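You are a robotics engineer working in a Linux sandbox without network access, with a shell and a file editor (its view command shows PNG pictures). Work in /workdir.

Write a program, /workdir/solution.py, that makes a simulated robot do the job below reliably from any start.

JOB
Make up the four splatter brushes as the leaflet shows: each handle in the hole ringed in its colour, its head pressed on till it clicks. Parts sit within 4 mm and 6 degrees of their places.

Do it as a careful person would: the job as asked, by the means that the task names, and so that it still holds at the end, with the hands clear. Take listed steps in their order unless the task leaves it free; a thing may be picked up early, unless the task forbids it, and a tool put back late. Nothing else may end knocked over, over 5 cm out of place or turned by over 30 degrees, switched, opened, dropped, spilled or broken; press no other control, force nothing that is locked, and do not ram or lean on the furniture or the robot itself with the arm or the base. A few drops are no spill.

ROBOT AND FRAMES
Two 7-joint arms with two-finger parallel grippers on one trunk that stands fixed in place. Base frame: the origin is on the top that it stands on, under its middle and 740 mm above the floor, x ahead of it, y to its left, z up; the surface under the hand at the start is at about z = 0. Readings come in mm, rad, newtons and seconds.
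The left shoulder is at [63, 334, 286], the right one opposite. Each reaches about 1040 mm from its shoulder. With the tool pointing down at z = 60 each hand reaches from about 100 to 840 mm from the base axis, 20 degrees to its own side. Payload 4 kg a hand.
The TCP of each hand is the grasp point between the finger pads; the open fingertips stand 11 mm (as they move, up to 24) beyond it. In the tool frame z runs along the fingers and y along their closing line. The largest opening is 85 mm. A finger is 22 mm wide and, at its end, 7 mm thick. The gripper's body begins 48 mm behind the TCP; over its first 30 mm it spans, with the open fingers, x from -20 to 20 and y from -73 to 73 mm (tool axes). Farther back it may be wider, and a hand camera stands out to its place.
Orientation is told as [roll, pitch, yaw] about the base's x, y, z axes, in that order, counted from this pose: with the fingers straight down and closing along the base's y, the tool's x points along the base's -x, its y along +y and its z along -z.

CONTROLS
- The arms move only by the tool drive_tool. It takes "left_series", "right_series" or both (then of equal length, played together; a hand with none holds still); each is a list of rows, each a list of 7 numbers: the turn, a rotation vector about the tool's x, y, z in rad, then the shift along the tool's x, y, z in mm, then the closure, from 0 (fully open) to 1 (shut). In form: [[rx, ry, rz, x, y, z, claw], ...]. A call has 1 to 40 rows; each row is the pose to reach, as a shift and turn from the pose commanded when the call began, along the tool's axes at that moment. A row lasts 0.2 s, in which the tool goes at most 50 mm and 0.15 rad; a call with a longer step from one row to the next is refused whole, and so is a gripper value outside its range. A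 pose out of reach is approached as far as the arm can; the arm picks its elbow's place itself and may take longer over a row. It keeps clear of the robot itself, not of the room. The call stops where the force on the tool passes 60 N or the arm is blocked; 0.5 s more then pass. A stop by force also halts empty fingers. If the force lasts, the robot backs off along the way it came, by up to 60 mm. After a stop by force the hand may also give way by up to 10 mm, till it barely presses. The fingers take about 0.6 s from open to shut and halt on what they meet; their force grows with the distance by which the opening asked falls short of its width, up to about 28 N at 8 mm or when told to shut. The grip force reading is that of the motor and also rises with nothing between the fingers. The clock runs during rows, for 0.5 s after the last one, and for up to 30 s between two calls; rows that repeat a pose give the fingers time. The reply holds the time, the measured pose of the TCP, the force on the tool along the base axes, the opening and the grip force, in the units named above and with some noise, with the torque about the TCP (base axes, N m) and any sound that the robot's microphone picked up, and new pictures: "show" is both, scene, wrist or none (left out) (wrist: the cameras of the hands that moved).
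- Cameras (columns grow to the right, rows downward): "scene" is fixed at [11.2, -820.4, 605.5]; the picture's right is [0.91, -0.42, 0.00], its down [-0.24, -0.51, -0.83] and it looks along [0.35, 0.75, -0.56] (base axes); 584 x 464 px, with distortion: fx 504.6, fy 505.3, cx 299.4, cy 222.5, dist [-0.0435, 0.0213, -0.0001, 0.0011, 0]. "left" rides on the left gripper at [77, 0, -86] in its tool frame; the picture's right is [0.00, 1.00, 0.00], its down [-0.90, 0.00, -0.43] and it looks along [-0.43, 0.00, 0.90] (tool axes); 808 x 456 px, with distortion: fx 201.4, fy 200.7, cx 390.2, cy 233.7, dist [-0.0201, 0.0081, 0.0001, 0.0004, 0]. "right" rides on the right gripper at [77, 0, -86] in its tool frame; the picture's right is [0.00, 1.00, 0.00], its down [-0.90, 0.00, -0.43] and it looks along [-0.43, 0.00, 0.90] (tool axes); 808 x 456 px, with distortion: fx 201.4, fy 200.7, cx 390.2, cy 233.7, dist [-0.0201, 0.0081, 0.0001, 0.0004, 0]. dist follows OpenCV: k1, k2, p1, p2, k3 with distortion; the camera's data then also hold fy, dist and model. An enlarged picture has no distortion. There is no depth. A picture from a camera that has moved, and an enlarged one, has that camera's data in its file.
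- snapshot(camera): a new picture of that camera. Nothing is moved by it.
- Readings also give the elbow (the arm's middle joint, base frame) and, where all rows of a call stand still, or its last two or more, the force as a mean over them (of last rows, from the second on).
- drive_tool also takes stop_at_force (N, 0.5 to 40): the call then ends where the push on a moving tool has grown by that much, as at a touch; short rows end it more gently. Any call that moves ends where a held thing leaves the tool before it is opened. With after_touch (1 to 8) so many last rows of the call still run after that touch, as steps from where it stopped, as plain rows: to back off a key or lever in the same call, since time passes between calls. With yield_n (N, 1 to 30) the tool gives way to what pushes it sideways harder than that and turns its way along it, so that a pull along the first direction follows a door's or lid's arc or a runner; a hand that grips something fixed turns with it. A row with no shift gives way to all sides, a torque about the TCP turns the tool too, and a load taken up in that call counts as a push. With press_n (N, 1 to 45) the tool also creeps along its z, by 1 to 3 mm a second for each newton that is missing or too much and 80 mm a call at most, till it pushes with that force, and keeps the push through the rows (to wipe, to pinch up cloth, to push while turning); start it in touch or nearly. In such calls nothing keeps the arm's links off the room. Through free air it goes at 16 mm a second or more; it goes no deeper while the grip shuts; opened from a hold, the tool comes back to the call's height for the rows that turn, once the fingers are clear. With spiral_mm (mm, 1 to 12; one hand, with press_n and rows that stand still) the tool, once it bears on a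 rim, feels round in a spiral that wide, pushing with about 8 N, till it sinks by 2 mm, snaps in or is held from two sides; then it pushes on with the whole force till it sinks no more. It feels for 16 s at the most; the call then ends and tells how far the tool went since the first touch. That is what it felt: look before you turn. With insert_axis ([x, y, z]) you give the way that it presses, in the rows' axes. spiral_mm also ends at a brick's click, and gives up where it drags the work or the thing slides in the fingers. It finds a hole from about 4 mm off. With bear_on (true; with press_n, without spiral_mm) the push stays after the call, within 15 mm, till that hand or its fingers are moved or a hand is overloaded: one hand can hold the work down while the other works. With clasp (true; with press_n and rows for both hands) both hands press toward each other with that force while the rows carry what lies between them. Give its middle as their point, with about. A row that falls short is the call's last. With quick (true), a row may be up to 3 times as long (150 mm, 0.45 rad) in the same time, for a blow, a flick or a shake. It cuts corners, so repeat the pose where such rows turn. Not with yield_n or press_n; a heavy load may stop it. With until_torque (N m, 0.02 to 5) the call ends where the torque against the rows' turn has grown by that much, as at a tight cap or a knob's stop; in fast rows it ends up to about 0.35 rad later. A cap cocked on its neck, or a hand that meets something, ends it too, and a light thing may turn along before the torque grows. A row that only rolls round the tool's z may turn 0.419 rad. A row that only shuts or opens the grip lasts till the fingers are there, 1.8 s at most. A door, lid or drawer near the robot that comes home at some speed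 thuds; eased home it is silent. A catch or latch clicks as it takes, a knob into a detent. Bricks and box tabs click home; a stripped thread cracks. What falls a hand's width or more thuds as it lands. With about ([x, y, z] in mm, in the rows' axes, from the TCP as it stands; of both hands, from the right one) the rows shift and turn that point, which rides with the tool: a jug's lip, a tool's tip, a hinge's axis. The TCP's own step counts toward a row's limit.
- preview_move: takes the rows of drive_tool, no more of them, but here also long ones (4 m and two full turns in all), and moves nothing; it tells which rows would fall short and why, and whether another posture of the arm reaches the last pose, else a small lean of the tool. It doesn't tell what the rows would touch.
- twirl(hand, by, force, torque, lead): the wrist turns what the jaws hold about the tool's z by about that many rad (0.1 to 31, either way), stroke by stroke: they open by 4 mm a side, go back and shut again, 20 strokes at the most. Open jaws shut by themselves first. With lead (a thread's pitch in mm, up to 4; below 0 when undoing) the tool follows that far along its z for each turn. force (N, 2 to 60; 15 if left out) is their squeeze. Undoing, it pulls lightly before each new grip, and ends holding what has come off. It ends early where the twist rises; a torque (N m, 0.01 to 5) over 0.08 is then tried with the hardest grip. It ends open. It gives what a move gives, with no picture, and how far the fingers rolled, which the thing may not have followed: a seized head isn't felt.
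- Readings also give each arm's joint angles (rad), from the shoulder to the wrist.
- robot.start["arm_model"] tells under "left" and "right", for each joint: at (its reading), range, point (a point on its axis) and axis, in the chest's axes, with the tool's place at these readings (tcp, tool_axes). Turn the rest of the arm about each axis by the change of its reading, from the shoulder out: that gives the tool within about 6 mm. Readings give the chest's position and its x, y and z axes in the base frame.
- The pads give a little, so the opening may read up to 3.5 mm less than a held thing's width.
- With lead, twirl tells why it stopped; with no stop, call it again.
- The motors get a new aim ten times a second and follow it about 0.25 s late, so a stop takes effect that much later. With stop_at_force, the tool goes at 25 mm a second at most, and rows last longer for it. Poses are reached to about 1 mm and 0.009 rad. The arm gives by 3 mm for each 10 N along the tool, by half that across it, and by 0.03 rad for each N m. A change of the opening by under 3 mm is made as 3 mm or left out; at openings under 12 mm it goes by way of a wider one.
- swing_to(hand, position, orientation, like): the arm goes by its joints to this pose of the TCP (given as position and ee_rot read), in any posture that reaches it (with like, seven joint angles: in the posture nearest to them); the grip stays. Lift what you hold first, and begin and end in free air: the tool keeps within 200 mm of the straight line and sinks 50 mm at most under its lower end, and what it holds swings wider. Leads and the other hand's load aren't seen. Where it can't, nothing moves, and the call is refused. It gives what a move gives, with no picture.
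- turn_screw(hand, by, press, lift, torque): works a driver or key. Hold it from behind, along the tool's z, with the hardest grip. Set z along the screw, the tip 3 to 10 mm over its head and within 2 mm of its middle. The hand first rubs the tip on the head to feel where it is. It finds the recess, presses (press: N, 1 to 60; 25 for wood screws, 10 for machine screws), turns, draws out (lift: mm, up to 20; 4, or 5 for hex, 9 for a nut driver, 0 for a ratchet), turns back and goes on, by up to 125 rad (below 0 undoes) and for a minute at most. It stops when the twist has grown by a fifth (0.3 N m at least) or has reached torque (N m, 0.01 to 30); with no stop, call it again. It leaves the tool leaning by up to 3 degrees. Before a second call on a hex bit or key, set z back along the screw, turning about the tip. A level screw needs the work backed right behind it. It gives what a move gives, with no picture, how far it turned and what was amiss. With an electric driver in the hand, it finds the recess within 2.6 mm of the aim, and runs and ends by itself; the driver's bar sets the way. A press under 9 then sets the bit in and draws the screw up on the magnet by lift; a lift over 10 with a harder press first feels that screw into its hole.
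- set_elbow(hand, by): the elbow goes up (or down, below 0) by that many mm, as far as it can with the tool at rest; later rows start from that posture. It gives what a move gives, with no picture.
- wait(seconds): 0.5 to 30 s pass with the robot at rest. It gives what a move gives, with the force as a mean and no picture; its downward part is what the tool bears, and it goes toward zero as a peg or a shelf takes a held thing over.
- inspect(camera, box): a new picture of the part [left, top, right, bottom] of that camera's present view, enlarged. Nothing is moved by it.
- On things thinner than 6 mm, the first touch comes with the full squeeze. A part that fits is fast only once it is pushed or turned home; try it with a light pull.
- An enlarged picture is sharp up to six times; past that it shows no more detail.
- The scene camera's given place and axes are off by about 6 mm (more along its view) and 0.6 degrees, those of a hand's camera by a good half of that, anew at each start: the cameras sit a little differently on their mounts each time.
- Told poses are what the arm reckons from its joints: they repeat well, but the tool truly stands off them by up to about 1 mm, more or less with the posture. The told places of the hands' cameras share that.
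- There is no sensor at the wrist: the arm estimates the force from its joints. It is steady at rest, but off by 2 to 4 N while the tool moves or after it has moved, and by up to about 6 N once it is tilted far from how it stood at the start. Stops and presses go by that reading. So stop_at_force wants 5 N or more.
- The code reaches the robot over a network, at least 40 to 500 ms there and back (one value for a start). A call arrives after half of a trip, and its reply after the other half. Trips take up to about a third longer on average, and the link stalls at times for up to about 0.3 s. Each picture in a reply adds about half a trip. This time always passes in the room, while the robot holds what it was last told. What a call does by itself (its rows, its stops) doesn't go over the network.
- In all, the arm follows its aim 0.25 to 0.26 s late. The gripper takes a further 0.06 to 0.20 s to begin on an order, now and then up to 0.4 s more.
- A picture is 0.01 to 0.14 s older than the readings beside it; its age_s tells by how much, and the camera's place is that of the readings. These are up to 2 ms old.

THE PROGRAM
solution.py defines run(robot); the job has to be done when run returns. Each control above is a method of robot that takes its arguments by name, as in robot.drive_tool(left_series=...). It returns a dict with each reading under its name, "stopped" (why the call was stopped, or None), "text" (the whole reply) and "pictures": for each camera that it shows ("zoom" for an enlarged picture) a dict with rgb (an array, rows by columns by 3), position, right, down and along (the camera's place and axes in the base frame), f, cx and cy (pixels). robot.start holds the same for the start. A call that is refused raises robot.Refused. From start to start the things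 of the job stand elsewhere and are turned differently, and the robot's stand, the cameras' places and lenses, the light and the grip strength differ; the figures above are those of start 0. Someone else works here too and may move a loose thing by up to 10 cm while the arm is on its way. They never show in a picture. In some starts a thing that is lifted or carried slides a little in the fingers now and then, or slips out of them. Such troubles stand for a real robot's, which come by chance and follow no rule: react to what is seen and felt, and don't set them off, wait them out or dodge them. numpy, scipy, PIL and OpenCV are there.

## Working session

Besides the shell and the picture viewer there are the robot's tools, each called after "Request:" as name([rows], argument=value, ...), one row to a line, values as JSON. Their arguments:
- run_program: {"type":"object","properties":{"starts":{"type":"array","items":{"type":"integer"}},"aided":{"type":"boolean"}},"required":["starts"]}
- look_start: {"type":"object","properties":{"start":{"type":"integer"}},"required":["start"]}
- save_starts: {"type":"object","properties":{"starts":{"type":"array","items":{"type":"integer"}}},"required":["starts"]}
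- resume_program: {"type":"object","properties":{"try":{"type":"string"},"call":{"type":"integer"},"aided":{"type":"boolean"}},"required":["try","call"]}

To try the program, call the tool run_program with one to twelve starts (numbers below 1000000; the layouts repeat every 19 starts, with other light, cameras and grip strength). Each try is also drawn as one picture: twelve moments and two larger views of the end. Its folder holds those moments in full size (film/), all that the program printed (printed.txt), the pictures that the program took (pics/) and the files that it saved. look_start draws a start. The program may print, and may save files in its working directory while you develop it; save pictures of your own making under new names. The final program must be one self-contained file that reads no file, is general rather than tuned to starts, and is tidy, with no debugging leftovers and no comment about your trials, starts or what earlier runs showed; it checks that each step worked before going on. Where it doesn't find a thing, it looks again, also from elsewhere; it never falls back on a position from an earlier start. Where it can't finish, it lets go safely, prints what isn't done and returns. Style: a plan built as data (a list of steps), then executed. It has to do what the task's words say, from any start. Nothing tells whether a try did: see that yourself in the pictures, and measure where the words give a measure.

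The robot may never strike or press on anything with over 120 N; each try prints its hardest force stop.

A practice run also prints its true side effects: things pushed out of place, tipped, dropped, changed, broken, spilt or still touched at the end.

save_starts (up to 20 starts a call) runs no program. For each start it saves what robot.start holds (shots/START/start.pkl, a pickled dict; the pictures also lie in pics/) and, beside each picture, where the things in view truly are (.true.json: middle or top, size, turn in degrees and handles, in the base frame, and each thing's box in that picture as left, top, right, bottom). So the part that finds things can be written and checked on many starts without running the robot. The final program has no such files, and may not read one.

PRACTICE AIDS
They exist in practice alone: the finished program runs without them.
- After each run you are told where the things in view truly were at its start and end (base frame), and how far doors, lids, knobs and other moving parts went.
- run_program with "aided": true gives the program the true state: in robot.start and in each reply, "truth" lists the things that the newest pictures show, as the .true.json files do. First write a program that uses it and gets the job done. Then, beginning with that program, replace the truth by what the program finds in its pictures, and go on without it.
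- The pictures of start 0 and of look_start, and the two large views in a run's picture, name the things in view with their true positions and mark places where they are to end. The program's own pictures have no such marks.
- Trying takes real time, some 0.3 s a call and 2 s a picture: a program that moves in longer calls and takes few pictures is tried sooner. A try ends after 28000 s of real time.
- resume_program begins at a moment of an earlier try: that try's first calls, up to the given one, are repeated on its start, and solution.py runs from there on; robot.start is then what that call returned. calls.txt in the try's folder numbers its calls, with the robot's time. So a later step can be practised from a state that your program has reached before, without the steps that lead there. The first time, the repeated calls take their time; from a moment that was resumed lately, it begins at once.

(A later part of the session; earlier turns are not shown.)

View /workdir/view/a.png

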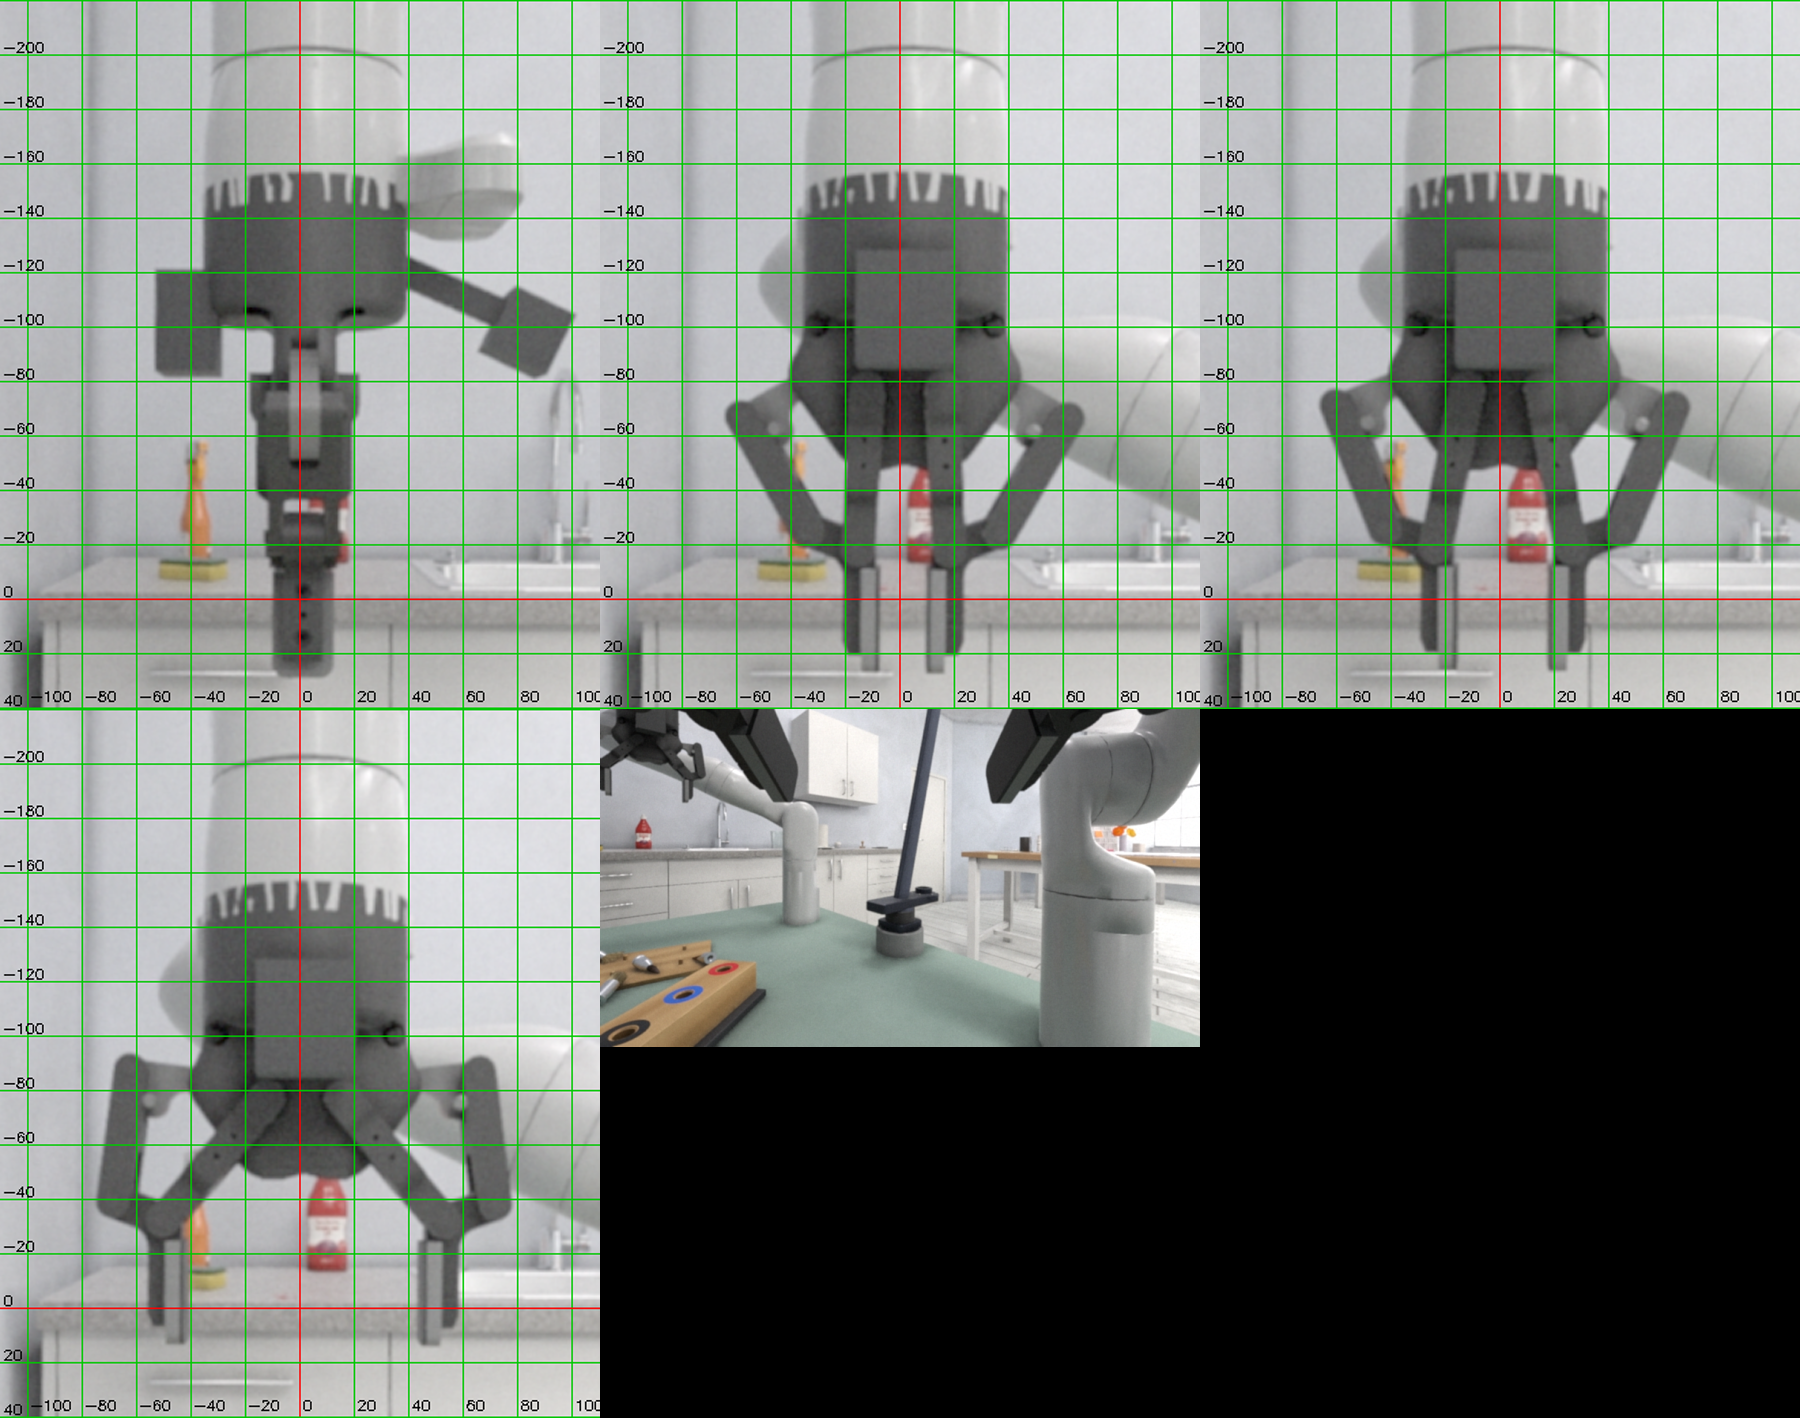

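```bash
cd /workdir && ls -la . src dev runs && wc -l src/* dev/*.py && cat src/a_head.py src/b_shapes.py src/c_fit.py
```

```text
.:
total 44
drwxr-xr-x  9 agent agent 4096 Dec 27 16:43 .
drwxr-xr-x 22 root  root  4096 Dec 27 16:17 ..
drwxr-xr-x  2 agent agent 4096 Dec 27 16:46 dev
drwxr-xr-x  2 agent agent 4096 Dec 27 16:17 pics
drwxr-xr-x 25 agent agent 4096 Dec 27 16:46 runs
drwxr-xr-x 21 agent agent 4096 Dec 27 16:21 shots
-rw-r--r--  1 agent agent 5851 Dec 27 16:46 solution.py
drwxr-xr-x  2 agent agent 4096 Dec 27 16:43 src
drwxr-xr-x  3 agent agent 4096 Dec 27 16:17 start0
drwxr-xr-x  2 agent agent 4096 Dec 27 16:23 view

dev:
total 92
drwxr-xr-x 2 agent agent 4096 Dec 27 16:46 .
drwxr-xr-x 9 agent agent 4096 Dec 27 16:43 ..
-rw-r--r-- 1 agent agent 2073 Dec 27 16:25 base.py
-rw-r--r-- 1 agent agent 1106 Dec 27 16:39 cal.pkl
-rw-r--r-- 1 agent agent 2764 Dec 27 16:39 cal1.py
-rw-r--r-- 1 agent agent 2765 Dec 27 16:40 cal1t.py
-rw-r--r-- 1 agent agent 1395 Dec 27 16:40 cal2.py
-rw-r--r-- 1 agent agent 1421 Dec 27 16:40 cal2t.py
-rw-r--r-- 1 agent agent 1106 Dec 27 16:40 calT.pkl
-rw-r--r-- 1 agent agent 1009 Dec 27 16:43 common.py
-rw-r--r-- 1 agent agent  746 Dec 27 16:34 exp.py
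-rw-r--r-- 1 agent agent 5144 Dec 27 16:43 fit0.pkl
-rw-r--r-- 1 agent agent 4423 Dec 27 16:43 fit1.pkl
-rw-r--r-- 1 agent agent 2076 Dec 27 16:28 kin.py
-rw-r--r-- 1 agent agent  671 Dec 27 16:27 load.py
-rw-r--r-- 1 agent agent 1575 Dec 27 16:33 m1.py
-rw-r--r-- 1 agent agent  720 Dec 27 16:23 mont.py
-rw-r--r-- 1 agent agent 1022 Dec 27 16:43 t1.py
-rw-r--r-- 1 agent agent  690 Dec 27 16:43 t2.py
-rw-r--r-- 1 agent agent 1706 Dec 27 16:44 t3.py
-rw-r--r-- 1 agent agent  853 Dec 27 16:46 t4.py

runs:
total 100
drwxr-xr-x 25 agent agent 4096 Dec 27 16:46 .
drwxr-xr-x  9 agent agent 4096 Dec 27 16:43 ..
drwxr-xr-x  4 agent agent 4096 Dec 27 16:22 002_start4
drwxr-xr-x  4 agent agent 4096 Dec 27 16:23 003_start4
drwxr-xr-x  4 agent agent 4096 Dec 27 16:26 004_start0
drwxr-xr-x  4 agent agent 4096 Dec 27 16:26 004_start1
drwxr-xr-x  4 agent agent 4096 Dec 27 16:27 005_start10
drwxr-xr-x  4 agent agent 4096 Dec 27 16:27 005_start12
drwxr-xr-x  4 agent agent 4096 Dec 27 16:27 005_start13
drwxr-xr-x  4 agent agent 4096 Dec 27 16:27 005_start14
drwxr-xr-x  4 agent agent 4096 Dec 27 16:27 005_start15
drwxr-xr-x  4 agent agent 4096 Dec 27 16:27 005_start16
drwxr-xr-x  4 agent agent 4096 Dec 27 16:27 005_start17
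drwxr-xr-x  4 agent agent 4096 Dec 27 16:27 005_start2
drwxr-xr-x  4 agent agent 4096 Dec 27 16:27 005_start3
drwxr-xr-x  4 agent agent 4096 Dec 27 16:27 005_start5
drwxr-xr-x  4 agent agent 4096 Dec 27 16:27 005_start9
drwxr-xr-x  4 agent agent 4096 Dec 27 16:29 006_start4
drwxr-xr-x  4 agent agent 4096 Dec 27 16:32 007_start4
drwxr-xr-x  4 agent agent 4096 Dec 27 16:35 008_start4
drwxr-xr-x  4 agent agent 4096 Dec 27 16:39 009_start18
drwxr-xr-x  4 agent agent 4096 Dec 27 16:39 009_start4
drwxr-xr-x  4 agent agent 4096 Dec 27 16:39 009_start6
drwxr-xr-x  4 agent agent 4096 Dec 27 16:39 009_start7
drwxr-xr-x  4 agent agent 4096 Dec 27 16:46 010_start4

src:
total 28
drwxr-xr-x 2 agent agent 4096 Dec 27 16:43 .
drwxr-xr-x 9 agent agent 4096 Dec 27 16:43 ..
-rw-r--r-- 1 agent agent 2053 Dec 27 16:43 a_head.py
-rw-r--r-- 1 agent agent 1308 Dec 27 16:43 b_shapes.py
-rw-r--r-- 1 agent agent 9039 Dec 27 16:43 c_fit.py
   78 src/a_head.py
   38 src/b_shapes.py
  167 src/c_fit.py
   37 dev/base.py
   49 dev/cal1.py
   49 dev/cal1t.py
   19 dev/cal2.py
   19 dev/cal2t.py
   16 dev/common.py
   10 dev/exp.py
   38 dev/kin.py
   12 dev/load.py
   25 dev/m1.py
   14 dev/mont.py
   17 dev/t1.py
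    8 dev/t2.py
   23 dev/t3.py
   12 dev/t4.py
  631 total
"""Make up the four splatter brushes.

Each handle goes butt first into the hole ringed in its colour; then the flat,
stencil, fan and round heads are pressed onto them in the leaflet's order.
Lengths are in mm, angles in rad, places in the base frame unless said otherwise.
"""
import itertools
from dataclasses import dataclass, replace

import cv2
import numpy as np
from scipy import ndimage
from scipy.optimize import least_squares
from scipy.spatial.transform import Rotation

UP = np.array([0.0, 0.0, 1.0])
TOOL_DOWN = np.diag([-1.0, 1.0, -1.0])
CAMERA_AT = np.array([77.0, 0.0, -86.0])
CAMERA_AXES = np.array([[0, 1, 0], [-0.9028, 0, -0.43], [-0.43, 0, 0.9028]])


# ---------------------------------------------------------------- geometry

def unit(v):
    v = np.asarray(v, float)
    return v / np.maximum(np.linalg.norm(v, axis=-1, keepdims=True), 1e-9)


def turn(vector):
    return Rotation.from_rotvec(vector).as_matrix()


def turn_between(a, b):
    """Rotation vector, in the base frame, that takes the axes a to the axes b."""
    return Rotation.from_matrix(b @ np.swapaxes(a, -1, -2)).as_rotvec()


def axes_from(z, x):
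    z = unit(z)
    x = unit(x - z * np.dot(x, z))
    return np.column_stack([x, np.cross(z, x), z])


def heading(angle):
    return np.array([np.cos(angle), np.sin(angle), 0.0])


def angle_between(a, b):
    return float(np.arccos(np.clip(np.dot(unit(a), unit(b)), -1, 1)))


@dataclass(frozen=True)
class Pose:
    p: np.ndarray
    R: np.ndarray

    def __matmul__(self, other):
        return Pose(self.p + self.R @ other.p, self.R @ other.R)

    def inverse(self):
        return Pose(-self.R.T @ self.p, self.R.T)

    def out(self, points):
        return np.asarray(points, float) @ self.R.T + self.p

    def into(self, points):
        return (np.asarray(points, float) - self.p) @ self.R

    def shifted(self, by):
        return Pose(self.p + by, self.R)

    def along(self, length):
        return self.p + length * self.axis

    @property
    def axis(self):
        return self.R[:, 2]


# ---------------------------------------------------------------- the parts

@dataclass(frozen=True)
class Shape:
    """Elliptic sections (z, half width in x, in y) from the butt or socket up."""
    sections: tuple
    creases: tuple
    hair_from: float = 1e3
    bladed: bool = False

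    @property
    def length(self):
        return self.sections[-1][0]

    def radii(self, z):
        s = np.array(self.sections)
        return [np.interp(z, s[:, 0], s[:, k], left=1e-3, right=1e-3) for k in (1, 2)]


FERRULE = ((0, 9.2, 9.2), (3.2, 9.2, 9.2), (4.2, 8.2, 8.2), (21, 8.2, 8.2))
RIMS = ((0, 4.6, 4.6),) + FERRULE


def head_shape(mouth, hair, bladed=False):
    creases = (RIMS if mouth[2] < 7 else RIMS[:-1]) + (mouth,)
    return Shape(FERRULE + (mouth,) + hair, creases, mouth[0], bladed)


HEADS = {
    "flat": head_shape((33, 9.2, 3.2), ((45, 9.6, 3.2), (55, 9.4, 2.2)), True),
    "stencil": head_shape((33, 8.2, 8.2), ((51, 9, 9),)),
    "fan": head_shape((33, 4.9, 3.2), ((50, 17, 1.8), (53.5, 10, 1.5), (55, 2, 1.2)), True),
    "round": head_shape((33, 4.8, 4.8), ((42, 4.9, 4.9), (50, 3.3, 3.3), (58, 0.6, 0.6))),
}
HANDLE = Shape(((0, 5.8, 5.8), (2, 7, 7), (95, 7, 7), (95.01, 3.5, 3.5), (106, 3.5, 3.5), (107, 2.7, 2.7)),
               ((0, 5.8, 5.8), (95, 7, 7), (107, 2.7, 2.7)))


# ---------------------------------------------------------------- pictures and outline fitting

class View:
    """An undistorted picture with the pose of its camera (x right, y down, z along)."""

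    def __init__(self, picture, camera, tool=None):
        self.rgb = np.asarray(picture["rgb"], np.float32)
        self.f, self.centre = picture["f"], np.array([picture["cx"], picture["cy"]])
        self.camera, self.tool = camera, tool
        self._layers = None

    def project(self, points):
        c = self.camera.into(points)
        return self.f * c[..., :2] / np.maximum(c[..., 2:], 1.0) + self.centre

    def holds(self, pixels, margin=2):
        size = np.array(self.rgb.shape[1::-1])
        return ((pixels > margin) & (pixels < size - 1 - margin)).all(-1)

    def sample(self, image, pixels):
        return cv2.remap(image, pixels.astype(np.float32), None, cv2.INTER_LINEAR, borderMode=cv2.BORDER_REPLICATE)

    @property
    def layers(self):
        """Log brightness, two colour ratios and the amount of fine texture."""
        if self._layers is None:
            r, g, b = np.moveaxis(np.log(self.rgb + 20), -1, 0)
            light = (r + g + b) / 3
            fine = cv2.GaussianBlur(light, (0, 0), 0.7) - cv2.GaussianBlur(light, (0, 0), 1.8)
            grain = np.log(cv2.GaussianBlur(np.abs(fine), (0, 0), 1.5) + 0.008)
            self._layers = np.dstack([light, 2.5 * (r - g), 1.5 * (b - g), 0.25 * grain])
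        return self._layers


def outline(shape, eye, spacing=1.0):
    """Points and directions of the edges that a shape shows to an eye in its own frame."""
    points, tangents = [], []
    angles = np.linspace(0, 2 * np.pi, 73)
    cos, sin = np.cos(angles), np.sin(angles)
    for (z0, a0, b0), (z1, a1, b1) in zip(shape.sections, shape.sections[1:]):
        if z1 - z0 < 1.5:
            continue
        da, db = (a1 - a0) / (z1 - z0), (b1 - b0) / (z1 - z0)
        z = np.arange(z0 + 0.7, z1 - 0.5, spacing)[:, None]
        a, b = a0 + da * (z - z0), b0 + db * (z - z0)
        facing = (b * cos * (eye[0] - a * cos) + a * sin * (eye[1] - b * sin)
                  - (da * b * cos ** 2 + db * a * sin ** 2) * (eye[2] - z))
        i, j = np.nonzero(facing[:, :-1] * facing[:, 1:] < 0)
        t = angles[j] + angles[1] * facing[i, j] / (facing[i, j] - facing[i, j + 1])
        points.append(np.column_stack([a[i, 0] * np.cos(t), b[i, 0] * np.sin(t), z[i, 0]]))
        tangents.append(np.column_stack([da * np.cos(t), db * np.sin(t), np.ones_like(t)]))
    rims = shape.creases + (shape.sections[-1:] if shape.hair_from < shape.length else ())
    for z, a, b in rims:
        t = np.linspace(0, 2 * np.pi, int(np.pi * (a + b) / spacing) + 1, endpoint=False)
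        points.append(np.column_stack([a * np.cos(t), b * np.sin(t), np.full_like(t, z)]))
        tangents.append(np.column_stack([-a * np.sin(t), b * np.cos(t), np.zeros_like(t)]))
    points, tangents = np.vstack(points), unit(np.vstack(tangents))
    ray = points[:, None] + unit(eye - points)[:, None] * np.array([0.5, 1, 2, 3.5, 6, 10, 15, 22])[:, None]
    a, b = shape.radii(ray[..., 2])
    seen = ((ray[..., 0] / a) ** 2 + (ray[..., 1] / b) ** 2 > 0.985).all(1)
    return points[seen], tangents[seen]


def edge_peaks(view, pixels, normals, reach, blur, smear, channels, keep=6):
    """Offsets (px) and clearness (0..1) of the best edges across each outline point."""
    steps = np.arange(-reach, reach + 1.0)
    tangents = normals[:, ::-1] * [1, -1]
    line = pixels[:, None] + normals[:, None] * steps[:, None]
    strip = np.mean([view.sample(view.layers, line + k * tangents[:, None])
                     for k in np.linspace(-smear, smear, 5)], axis=0)[..., :channels]
    slope = blur * np.linalg.norm(ndimage.gaussian_filter1d(strip, blur, axis=1, order=1, mode="nearest"), axis=2)
    clutter = ndimage.median_filter(slope, (1, int(6 * blur) * 2 + 1), mode="reflect")
    clear = slope ** 2 / (slope ** 2 + (0.012 + 2 * clutter) ** 2)
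    before, middle, after = slope[:, :-2], slope[:, 1:-1], slope[:, 2:]
    clear = clear[:, 1:-1] * ((middle > before) & (middle >= after))
    offset = steps[1:-1] + 0.5 * (after - before) / np.maximum(2 * middle - before - after, 1e-9)
    best = np.argsort(-clear, axis=1)[:, :keep]
    return np.clip(np.take_along_axis(offset, best, 1), -reach, reach), np.take_along_axis(clear, best, 1)


def edge_evidence(shape, pose, pivot, views, reach, spacing, usable):
    """For each outline point: how it moves with the pose, and the edges near it (all in mm)."""
    rows = []
    for view in views:
        local, tangents = outline(shape, pose.into(view.camera.p), spacing)
        points = pose.out(local)
        pixels = view.project(points)
        way = view.project(points + 0.1 * tangents @ pose.R.T) - pixels
        scale = view.f / max(view.camera.into(pivot)[2], 20.0)
        good = view.holds(pixels, 5) & (np.linalg.norm(way, axis=1) > 0.03 * scale)
        if usable:
            good &= usable(view, points, local)
        hair = local[:, 2] > shape.hair_from + 0.1
        for pick, blur, channels, weight in ((good & ~hair, 1.2, 3, 1.0), (good & hair, max(0.45 * scale, 1.3), 4, 0.7)):
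            if not pick.any():
                continue
            normals = unit(way[pick])[:, ::-1] * [1, -1]
            push = np.column_stack([((view.project(points[pick] + 0.1 * e) - pixels[pick]) * normals).sum(1)
                                    for e in np.eye(3)]) / (0.1 * scale)
            offset, clear = edge_peaks(view, pixels[pick], normals, int(reach * scale + 3 * blur) + 3,
                                       blur, 0.6 * scale, channels)
            rows.append((np.hstack([push, np.cross(points[pick] - pivot, push)]), offset / scale, clear,
                         np.full(pick.sum(), weight), np.full(pick.sum(), 0.5 * blur / scale)))
    return [np.concatenate(column) for column in zip(*rows)] if rows else None


def best_step(evidence, basis, offset, reach, rng):
    """Random search, in units of the prior's spread, for the step that lays the outline on most edges."""
    motion, edges, clear, weight, width = evidence
    motion = (motion @ basis).astype(np.float32)
    grid = np.arange(-reach, reach, 0.08)
    count = np.arange(len(motion))
    mean = np.zeros(basis.shape[1])
    cover = np.linalg.inv(motion.T @ motion / len(motion) / (0.45 * reach) ** 2 + np.eye(len(mean)))
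    for blur in np.geomspace(0.2 * reach, 0.05 * reach, 6):
        spread = np.hypot(width, blur)[:, None, None]
        table = (clear[..., None] * np.exp(-0.5 * ((grid - edges[..., None]) / spread) ** 2)).max(1)
        table[:, [0, -1]] = np.minimum(table[:, [0, -1]], table.mean())
        steps = np.vstack([mean, rng.multivariate_normal(mean, cover, 300)])
        cell = np.clip((steps.astype(np.float32) @ motion.T + reach) / 0.08 + 0.5, 0, len(grid) - 1).astype(int)
        gain = table[count, cell] @ weight / weight.sum() - 0.003 * ((steps + offset) ** 2).sum(1)
        elite = steps[np.argsort(-gain)[:20]]
        mean, cover = elite.mean(0), 0.75 * np.cov(elite.T).reshape(cover.shape) + 0.15 * cover
    return mean


def polish_step(evidence, basis, offset):
    """Weighted least squares on the nearest edges; returns the step and the share of the outline found."""
    motion, edges, clear, weight, width = evidence
    motion = motion @ basis
    step = np.zeros(basis.shape[1])
    for blur in (0.25, 0.2, 0.15, 0.12, 0.1, 0.1):
        spread = np.hypot(width, blur)
        near = clear * np.exp(-0.5 * ((edges - (motion @ step)[:, None]) / spread[:, None]) ** 2)
        target = np.take_along_axis(edges, near.argmax(1)[:, None], 1)[:, 0]
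        trust = 0.1 * weight * near.max(1) / spread ** 2
        step = np.linalg.solve(motion.T @ (motion * trust[:, None]) + np.eye(len(step)),
                               motion.T @ (trust * target) - offset)
    return step, float(near.max(1) @ weight / weight.sum())


def fit_outline(shape, pose, views, basis, pivot, reaches=(4.0, 2.0), usable=None, spacing=1.2):
    """Move a pose within basis (columns: likely shifts and turns about pivot) till its outline fits."""
    rng = np.random.default_rng(0)
    anchor = pose.into(pivot)
    offset, score = np.zeros(basis.shape[1]), 0.0
    for reach in (*reaches, 0, 0):
        pivot = pose.out(anchor)
        evidence = edge_evidence(shape, pose, pivot, views, reach or 0.8, spacing * (1.6 if reach else 1), usable)
        if evidence is None or len(evidence[0]) < 12:
            return pose, 0.0
        if reach:
            step = best_step(evidence, basis, offset, reach, rng)
        else:
            step, score = polish_step(evidence, basis, offset)
        offset = offset + step
        move = basis @ step
        spin = turn(move[3:])
        pose = Pose(pivot + move[:3] + spin @ (pose.p - pivot), spin @ pose.R)
    return pose, score


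def freedoms(shifts=(), turns=()):
    zero = np.zeros(3)
    return np.column_stack([np.r_[s, zero] for s in shifts] + [np.r_[zero, t] for t in turns])
```

```bash
cd /workdir && cat dev/base.py dev/kin.py dev/exp.py dev/common.py dev/load.py dev/mont.py
```

```text
import numpy as np, cv2
from scipy.spatial.transform import Rotation as Rot
R0=np.diag([-1.,1,-1])
def unit(v):
    v=np.asarray(v,float); return v/np.linalg.norm(v)
def rot_of(rpy): return Rot.from_euler('xyz',rpy).as_matrix()@R0
def rpy_of(R): return Rot.from_matrix(R@R0.T).as_euler('xyz')
def frame(z,x):
    z=unit(z); x=unit(np.asarray(x,float)-z*np.dot(x,z)); return np.column_stack([x,np.cross(z,x),z])
class Arm:
    def __init__(s,robot,hand):
        s.robot=robot; s.hand=hand; s.last=robot.start; s.claw=0.
        s.p=np.array(robot.start[hand+'_position'],float); s.R=rot_of(robot.start[hand+'_ee_rot'])
    def sync(s):
        s.p=np.array(s.last[s.hand+'_position'],float); s.R=rot_of(s.last[s.hand+'_ee_rot'])
    def rows(s,p,R,claw,step=40,turn=.12):
        d=s.R.T@(np.asarray(p,float)-s.p); rv=Rot.from_matrix(s.R.T@R).as_rotvec()
        n=int(max(1,np.ceil(np.linalg.norm(d)/step),np.ceil(np.linalg.norm(rv)/turn)))
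        return [[*map(float,rv*k/n),*map(float,d*k/n),float(claw)] for k in range(1,n+1)]
    def move(s,p,R=None,claw=None,step=40,turn=.12,**kw):
        R=s.R if R is None else R
        if claw is not None: s.claw=claw
        r=s.rows(p,R,s.claw,step,turn)
        s.last=s.robot.drive_tool(**{s.hand+'_series':r},**kw)
        s.p=np.array(p,float); s.R=R
        if s.last['stopped']: print('stopped',s.last['stopped']); s.sync()
        return s.last
CAM_AT=np.array([77.,0,-86]); CAM_AX=np.array([[0,1,0],[-.9028,0,-.43],[-.43,0,.9028]])
def look(arm,pt,span):
    robot=arm.robot; s=robot.start['pictures'][arm.hand]
    p=np.array(arm.last[arm.hand+'_position']); R=rot_of(arm.last[arm.hand+'_ee_rot'])
    c=CAM_AX@(R.T@(np.asarray(pt,float)-p)-CAM_AT)
    u=s['f']*c[0]/c[2]+s['cx']; v=s['f']*c[1]/c[2]+s['cy']
    h=np.clip(s['f']*span/c[2]/2,38,227); w=h*808/456
    u=np.clip(u,w,808-w); v=np.clip(v,h,456-h)
    return robot.inspect(camera=arm.hand,box=[int(u-w),int(v-h),int(u+w),int(v+h)])['pictures']['zoom']
def yawed(a,tilt=0): return Rot.from_euler('z',a).as_matrix()@Rot.from_euler('y',tilt).as_matrix()@R0
def cross(a,b):
    return np.stack([a[...,1]*b[...,2]-a[...,2]*b[...,1],a[...,2]*b[...,0]-a[...,0]*b[...,2],a[...,0]*b[...,1]-a[...,1]*b[...,0]],-1)
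class Chain:
    def __init__(s,start,hand):
        m=start['arm_model'][hand]; A=np.array(start['chest axes']).T; o=np.array(start['chest position'])
        s.q0=np.array(m['at']); s.lo,s.hi=np.array(m['range']).T
        s.pt=np.array(m['point'])@A.T+o; s.ax=np.array([unit(A@a) for a in m['axis']])
        s.tcp=A@m['tcp']+o; s.R=Rot.from_matrix(A@np.array(m['tool_axes']).T).as_matrix()
        s.K=np.array([np.cross(np.eye(3),a) for a in s.ax]); s.K2=s.K@s.K
    def fk(s,q):
        q=np.atleast_2d(q); n=len(q); d=q-s.q0
        M=np.tile(np.eye(3),(n,1,1)); t=np.zeros((n,3)); P=np.empty((n,7,3)); A=np.empty((n,7,3))
        for j in range(7):
            P[:,j]=M@s.pt[j]+t; A[:,j]=M@s.ax[j]
            M=M@(np.eye(3)+np.sin(d[:,j,None,None])*s.K[j]+(1-np.cos(d[:,j,None,None]))*s.K2[j])
            t=P[:,j]-M@s.pt[j]
        return M@s.tcp+t,M@s.R,P,A
    def ik(s,p,R,q,iters=40,margin=.1):
        q=np.array(np.atleast_2d(q),float)
        for i in range(iters+1):
            tp,tR,P,A=s.fk(q)
            e=np.hstack([(p-tp)/300,Rot.from_matrix(R@tR.transpose(0,2,1)).as_rotvec()])
            if i==iters or np.abs(e).max()<1e-4: break
            J=np.concatenate([cross(A,tp[:,None]-P)/300,A],2)
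            dq=(J@np.linalg.solve(J.transpose(0,2,1)@J+.002*np.eye(6),e[...,None]))[...,0]
            q=np.clip(q+dq/np.maximum(1,np.abs(dq).max(1,keepdims=True)/.5),s.lo+margin,s.hi-margin)
        return q,np.abs(e).max(1)<2e-3
def grasp_frame(a,n,g):
    a=np.asarray(a,float); n=np.asarray(n,float)
    return frame(-np.cos(g)*a+np.sin(g)*n,-np.sin(g)*a-np.cos(g)*n)
def best_q(ch,p,R,qnow,n=300):
    rng=np.random.default_rng(0)
    q,ok=ch.ik(np.asarray(p,float),R,rng.uniform(ch.lo,ch.hi,(n,7)),60)
    q=q[ok]
    if not len(q): return None
    P=ch.fk(q)[2]
    c=-P[:,3,2]/60+.3*np.abs(q-qnow).sum(1)+3*np.maximum(0,.5-np.minimum(q-ch.lo,ch.hi-q)).sum(1)+5*(q[:,1]<0)
    return q[c.argmin()]
np.set_printoptions(precision=2,suppress=True,linewidth=150)
Z=np.array([0,0,1.])
def show(a,tag):
    r=a.last;h=a.hand
    print(tag,'t',r['t'],'p',r[h+'_position'],'dp',np.array(r[h+'_position'])-a.p,'F',r[h+'_ft_force'],'w',r[h+'_grip_width'],r[h+'_gripper_force'],[l[:250] for l in r['text'].split('\n') if not l.startswith(('left_','right_','chest','t:','truth','left joints','right joints'))])
def swing(a,p,R):
    q=best_q(a.ch,p,R,np.array(a.last[a.hand+'_joint angles']))
    a.last=a.robot.swing_to(hand=a.hand,position=[*map(float,p)],orientation=[*map(float,rpy_of(R))],like=[*map(float,q)])
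    a.p=np.array(p,float);a.R=R
def tr(a,n): print('  truth',[(t['centre'],t['yaw'],t['tilt']) for t in a.last['truth'] if n in t['name']])
import sys,glob,time; sys.path.insert(0,'/workdir/dev')
from load import *; from mont import mont
exec(''.join(open(f).read() for f in sorted(glob.glob('/workdir/src/*.py'))))
np.set_printoptions(precision=2,suppress=True,linewidth=170)
def rot_of(rpy): return Rotation.from_euler('xyz',rpy).as_matrix()@TOOL_DOWN
def told(p):
    tool=Pose(np.array(p['tcp']),rot_of(p['rpy']))
    return View(p,Pose(np.array(p['position']),Rotation.from_matrix(np.array([p['right'],p['down'],p['along']]).T).as_matrix()),tool)
def draw(view,shape,pose,col=(0,0,255),crop=None,im=None,usable=None):
    if im is None: im=view.rgb[:,:,::-1].astype('u1').copy()
    loc,_=outline(shape,pose.into(view.camera.p),1.0); P=pose.out(loc)
    if usable: P=P[usable(view,P,loc)]
    for u in view.project(P): cv2.circle(im,(int(u[0]*16+.5),int(u[1]*16+.5)),14,col,-1,cv2.LINE_AA,4)
    if crop:
        c=view.project(pose.along(shape.length/2)); im=cv2.getRectSubPix(im,(crop,crop),(float(int(c[0])),float(int(c[1]))))
    return im
import pickle,glob,cv2,numpy as np
def load(run):
    D=pickle.load(open(glob.glob(f'/workdir/runs/{run}/**/data.pkl',recursive=True)[0],'rb'))
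    for p in D['pics']: p['rgb']=cv2.imdecode(p['png'],1)[:,:,::-1].copy()
    return D
RUNS=['004_start0','004_start1']+[f'005_start{i}' for i in [2,3,5,9,10,12,13,14,15,16,17]]
def ortho(p,c,half,mm=.5,z=12):
    n=int(2*half/mm); g=(np.arange(n)-n/2)*mm
    X=c[0]-g[:,None]+0*g[None]; Y=c[1]-g[None]+0*g[:,None]
    P=np.stack([X,Y,0*X+z],-1)-p['position']
    w=P@p['along']; u=p['f']*(P@p['right'])/w+p['cx']; v=p['f']*(P@p['down'])/w+p['cy']
    return cv2.remap(p['rgb'],u.astype('f4'),v.astype('f4'),cv2.INTER_LINEAR)
import sys,cv2,numpy as np
def mont(files,cols,w,out,label=True):
    ims=[]
    for f in files:
        im=cv2.imread(f) if isinstance(f,str) else f
        s=w/im.shape[1]; im=cv2.resize(im,None,fx=s,fy=s,interpolation=cv2.INTER_CUBIC if s>1 else cv2.INTER_AREA)
        if label and isinstance(f,str): cv2.putText(im,f.split('/')[-1],(3,14),0,.5,(0,255,255),1)
        ims.append(im)
    h=max(i.shape[0] for i in ims)
    rows=(len(ims)+cols-1)//cols
    M=np.zeros((rows*h,cols*w,3),np.uint8)
    for k,i in enumerate(ims): M[k//cols*h:k//cols*h+i.shape[0],k%cols*w:k%cols*w+min(w,i.shape[1])]=i[:,:w]
    cv2.imwrite(out,M)
if __name__=='__main__': mont(sys.argv[4:],int(sys.argv[2]),int(sys.argv[3]),sys.argv[1])
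```

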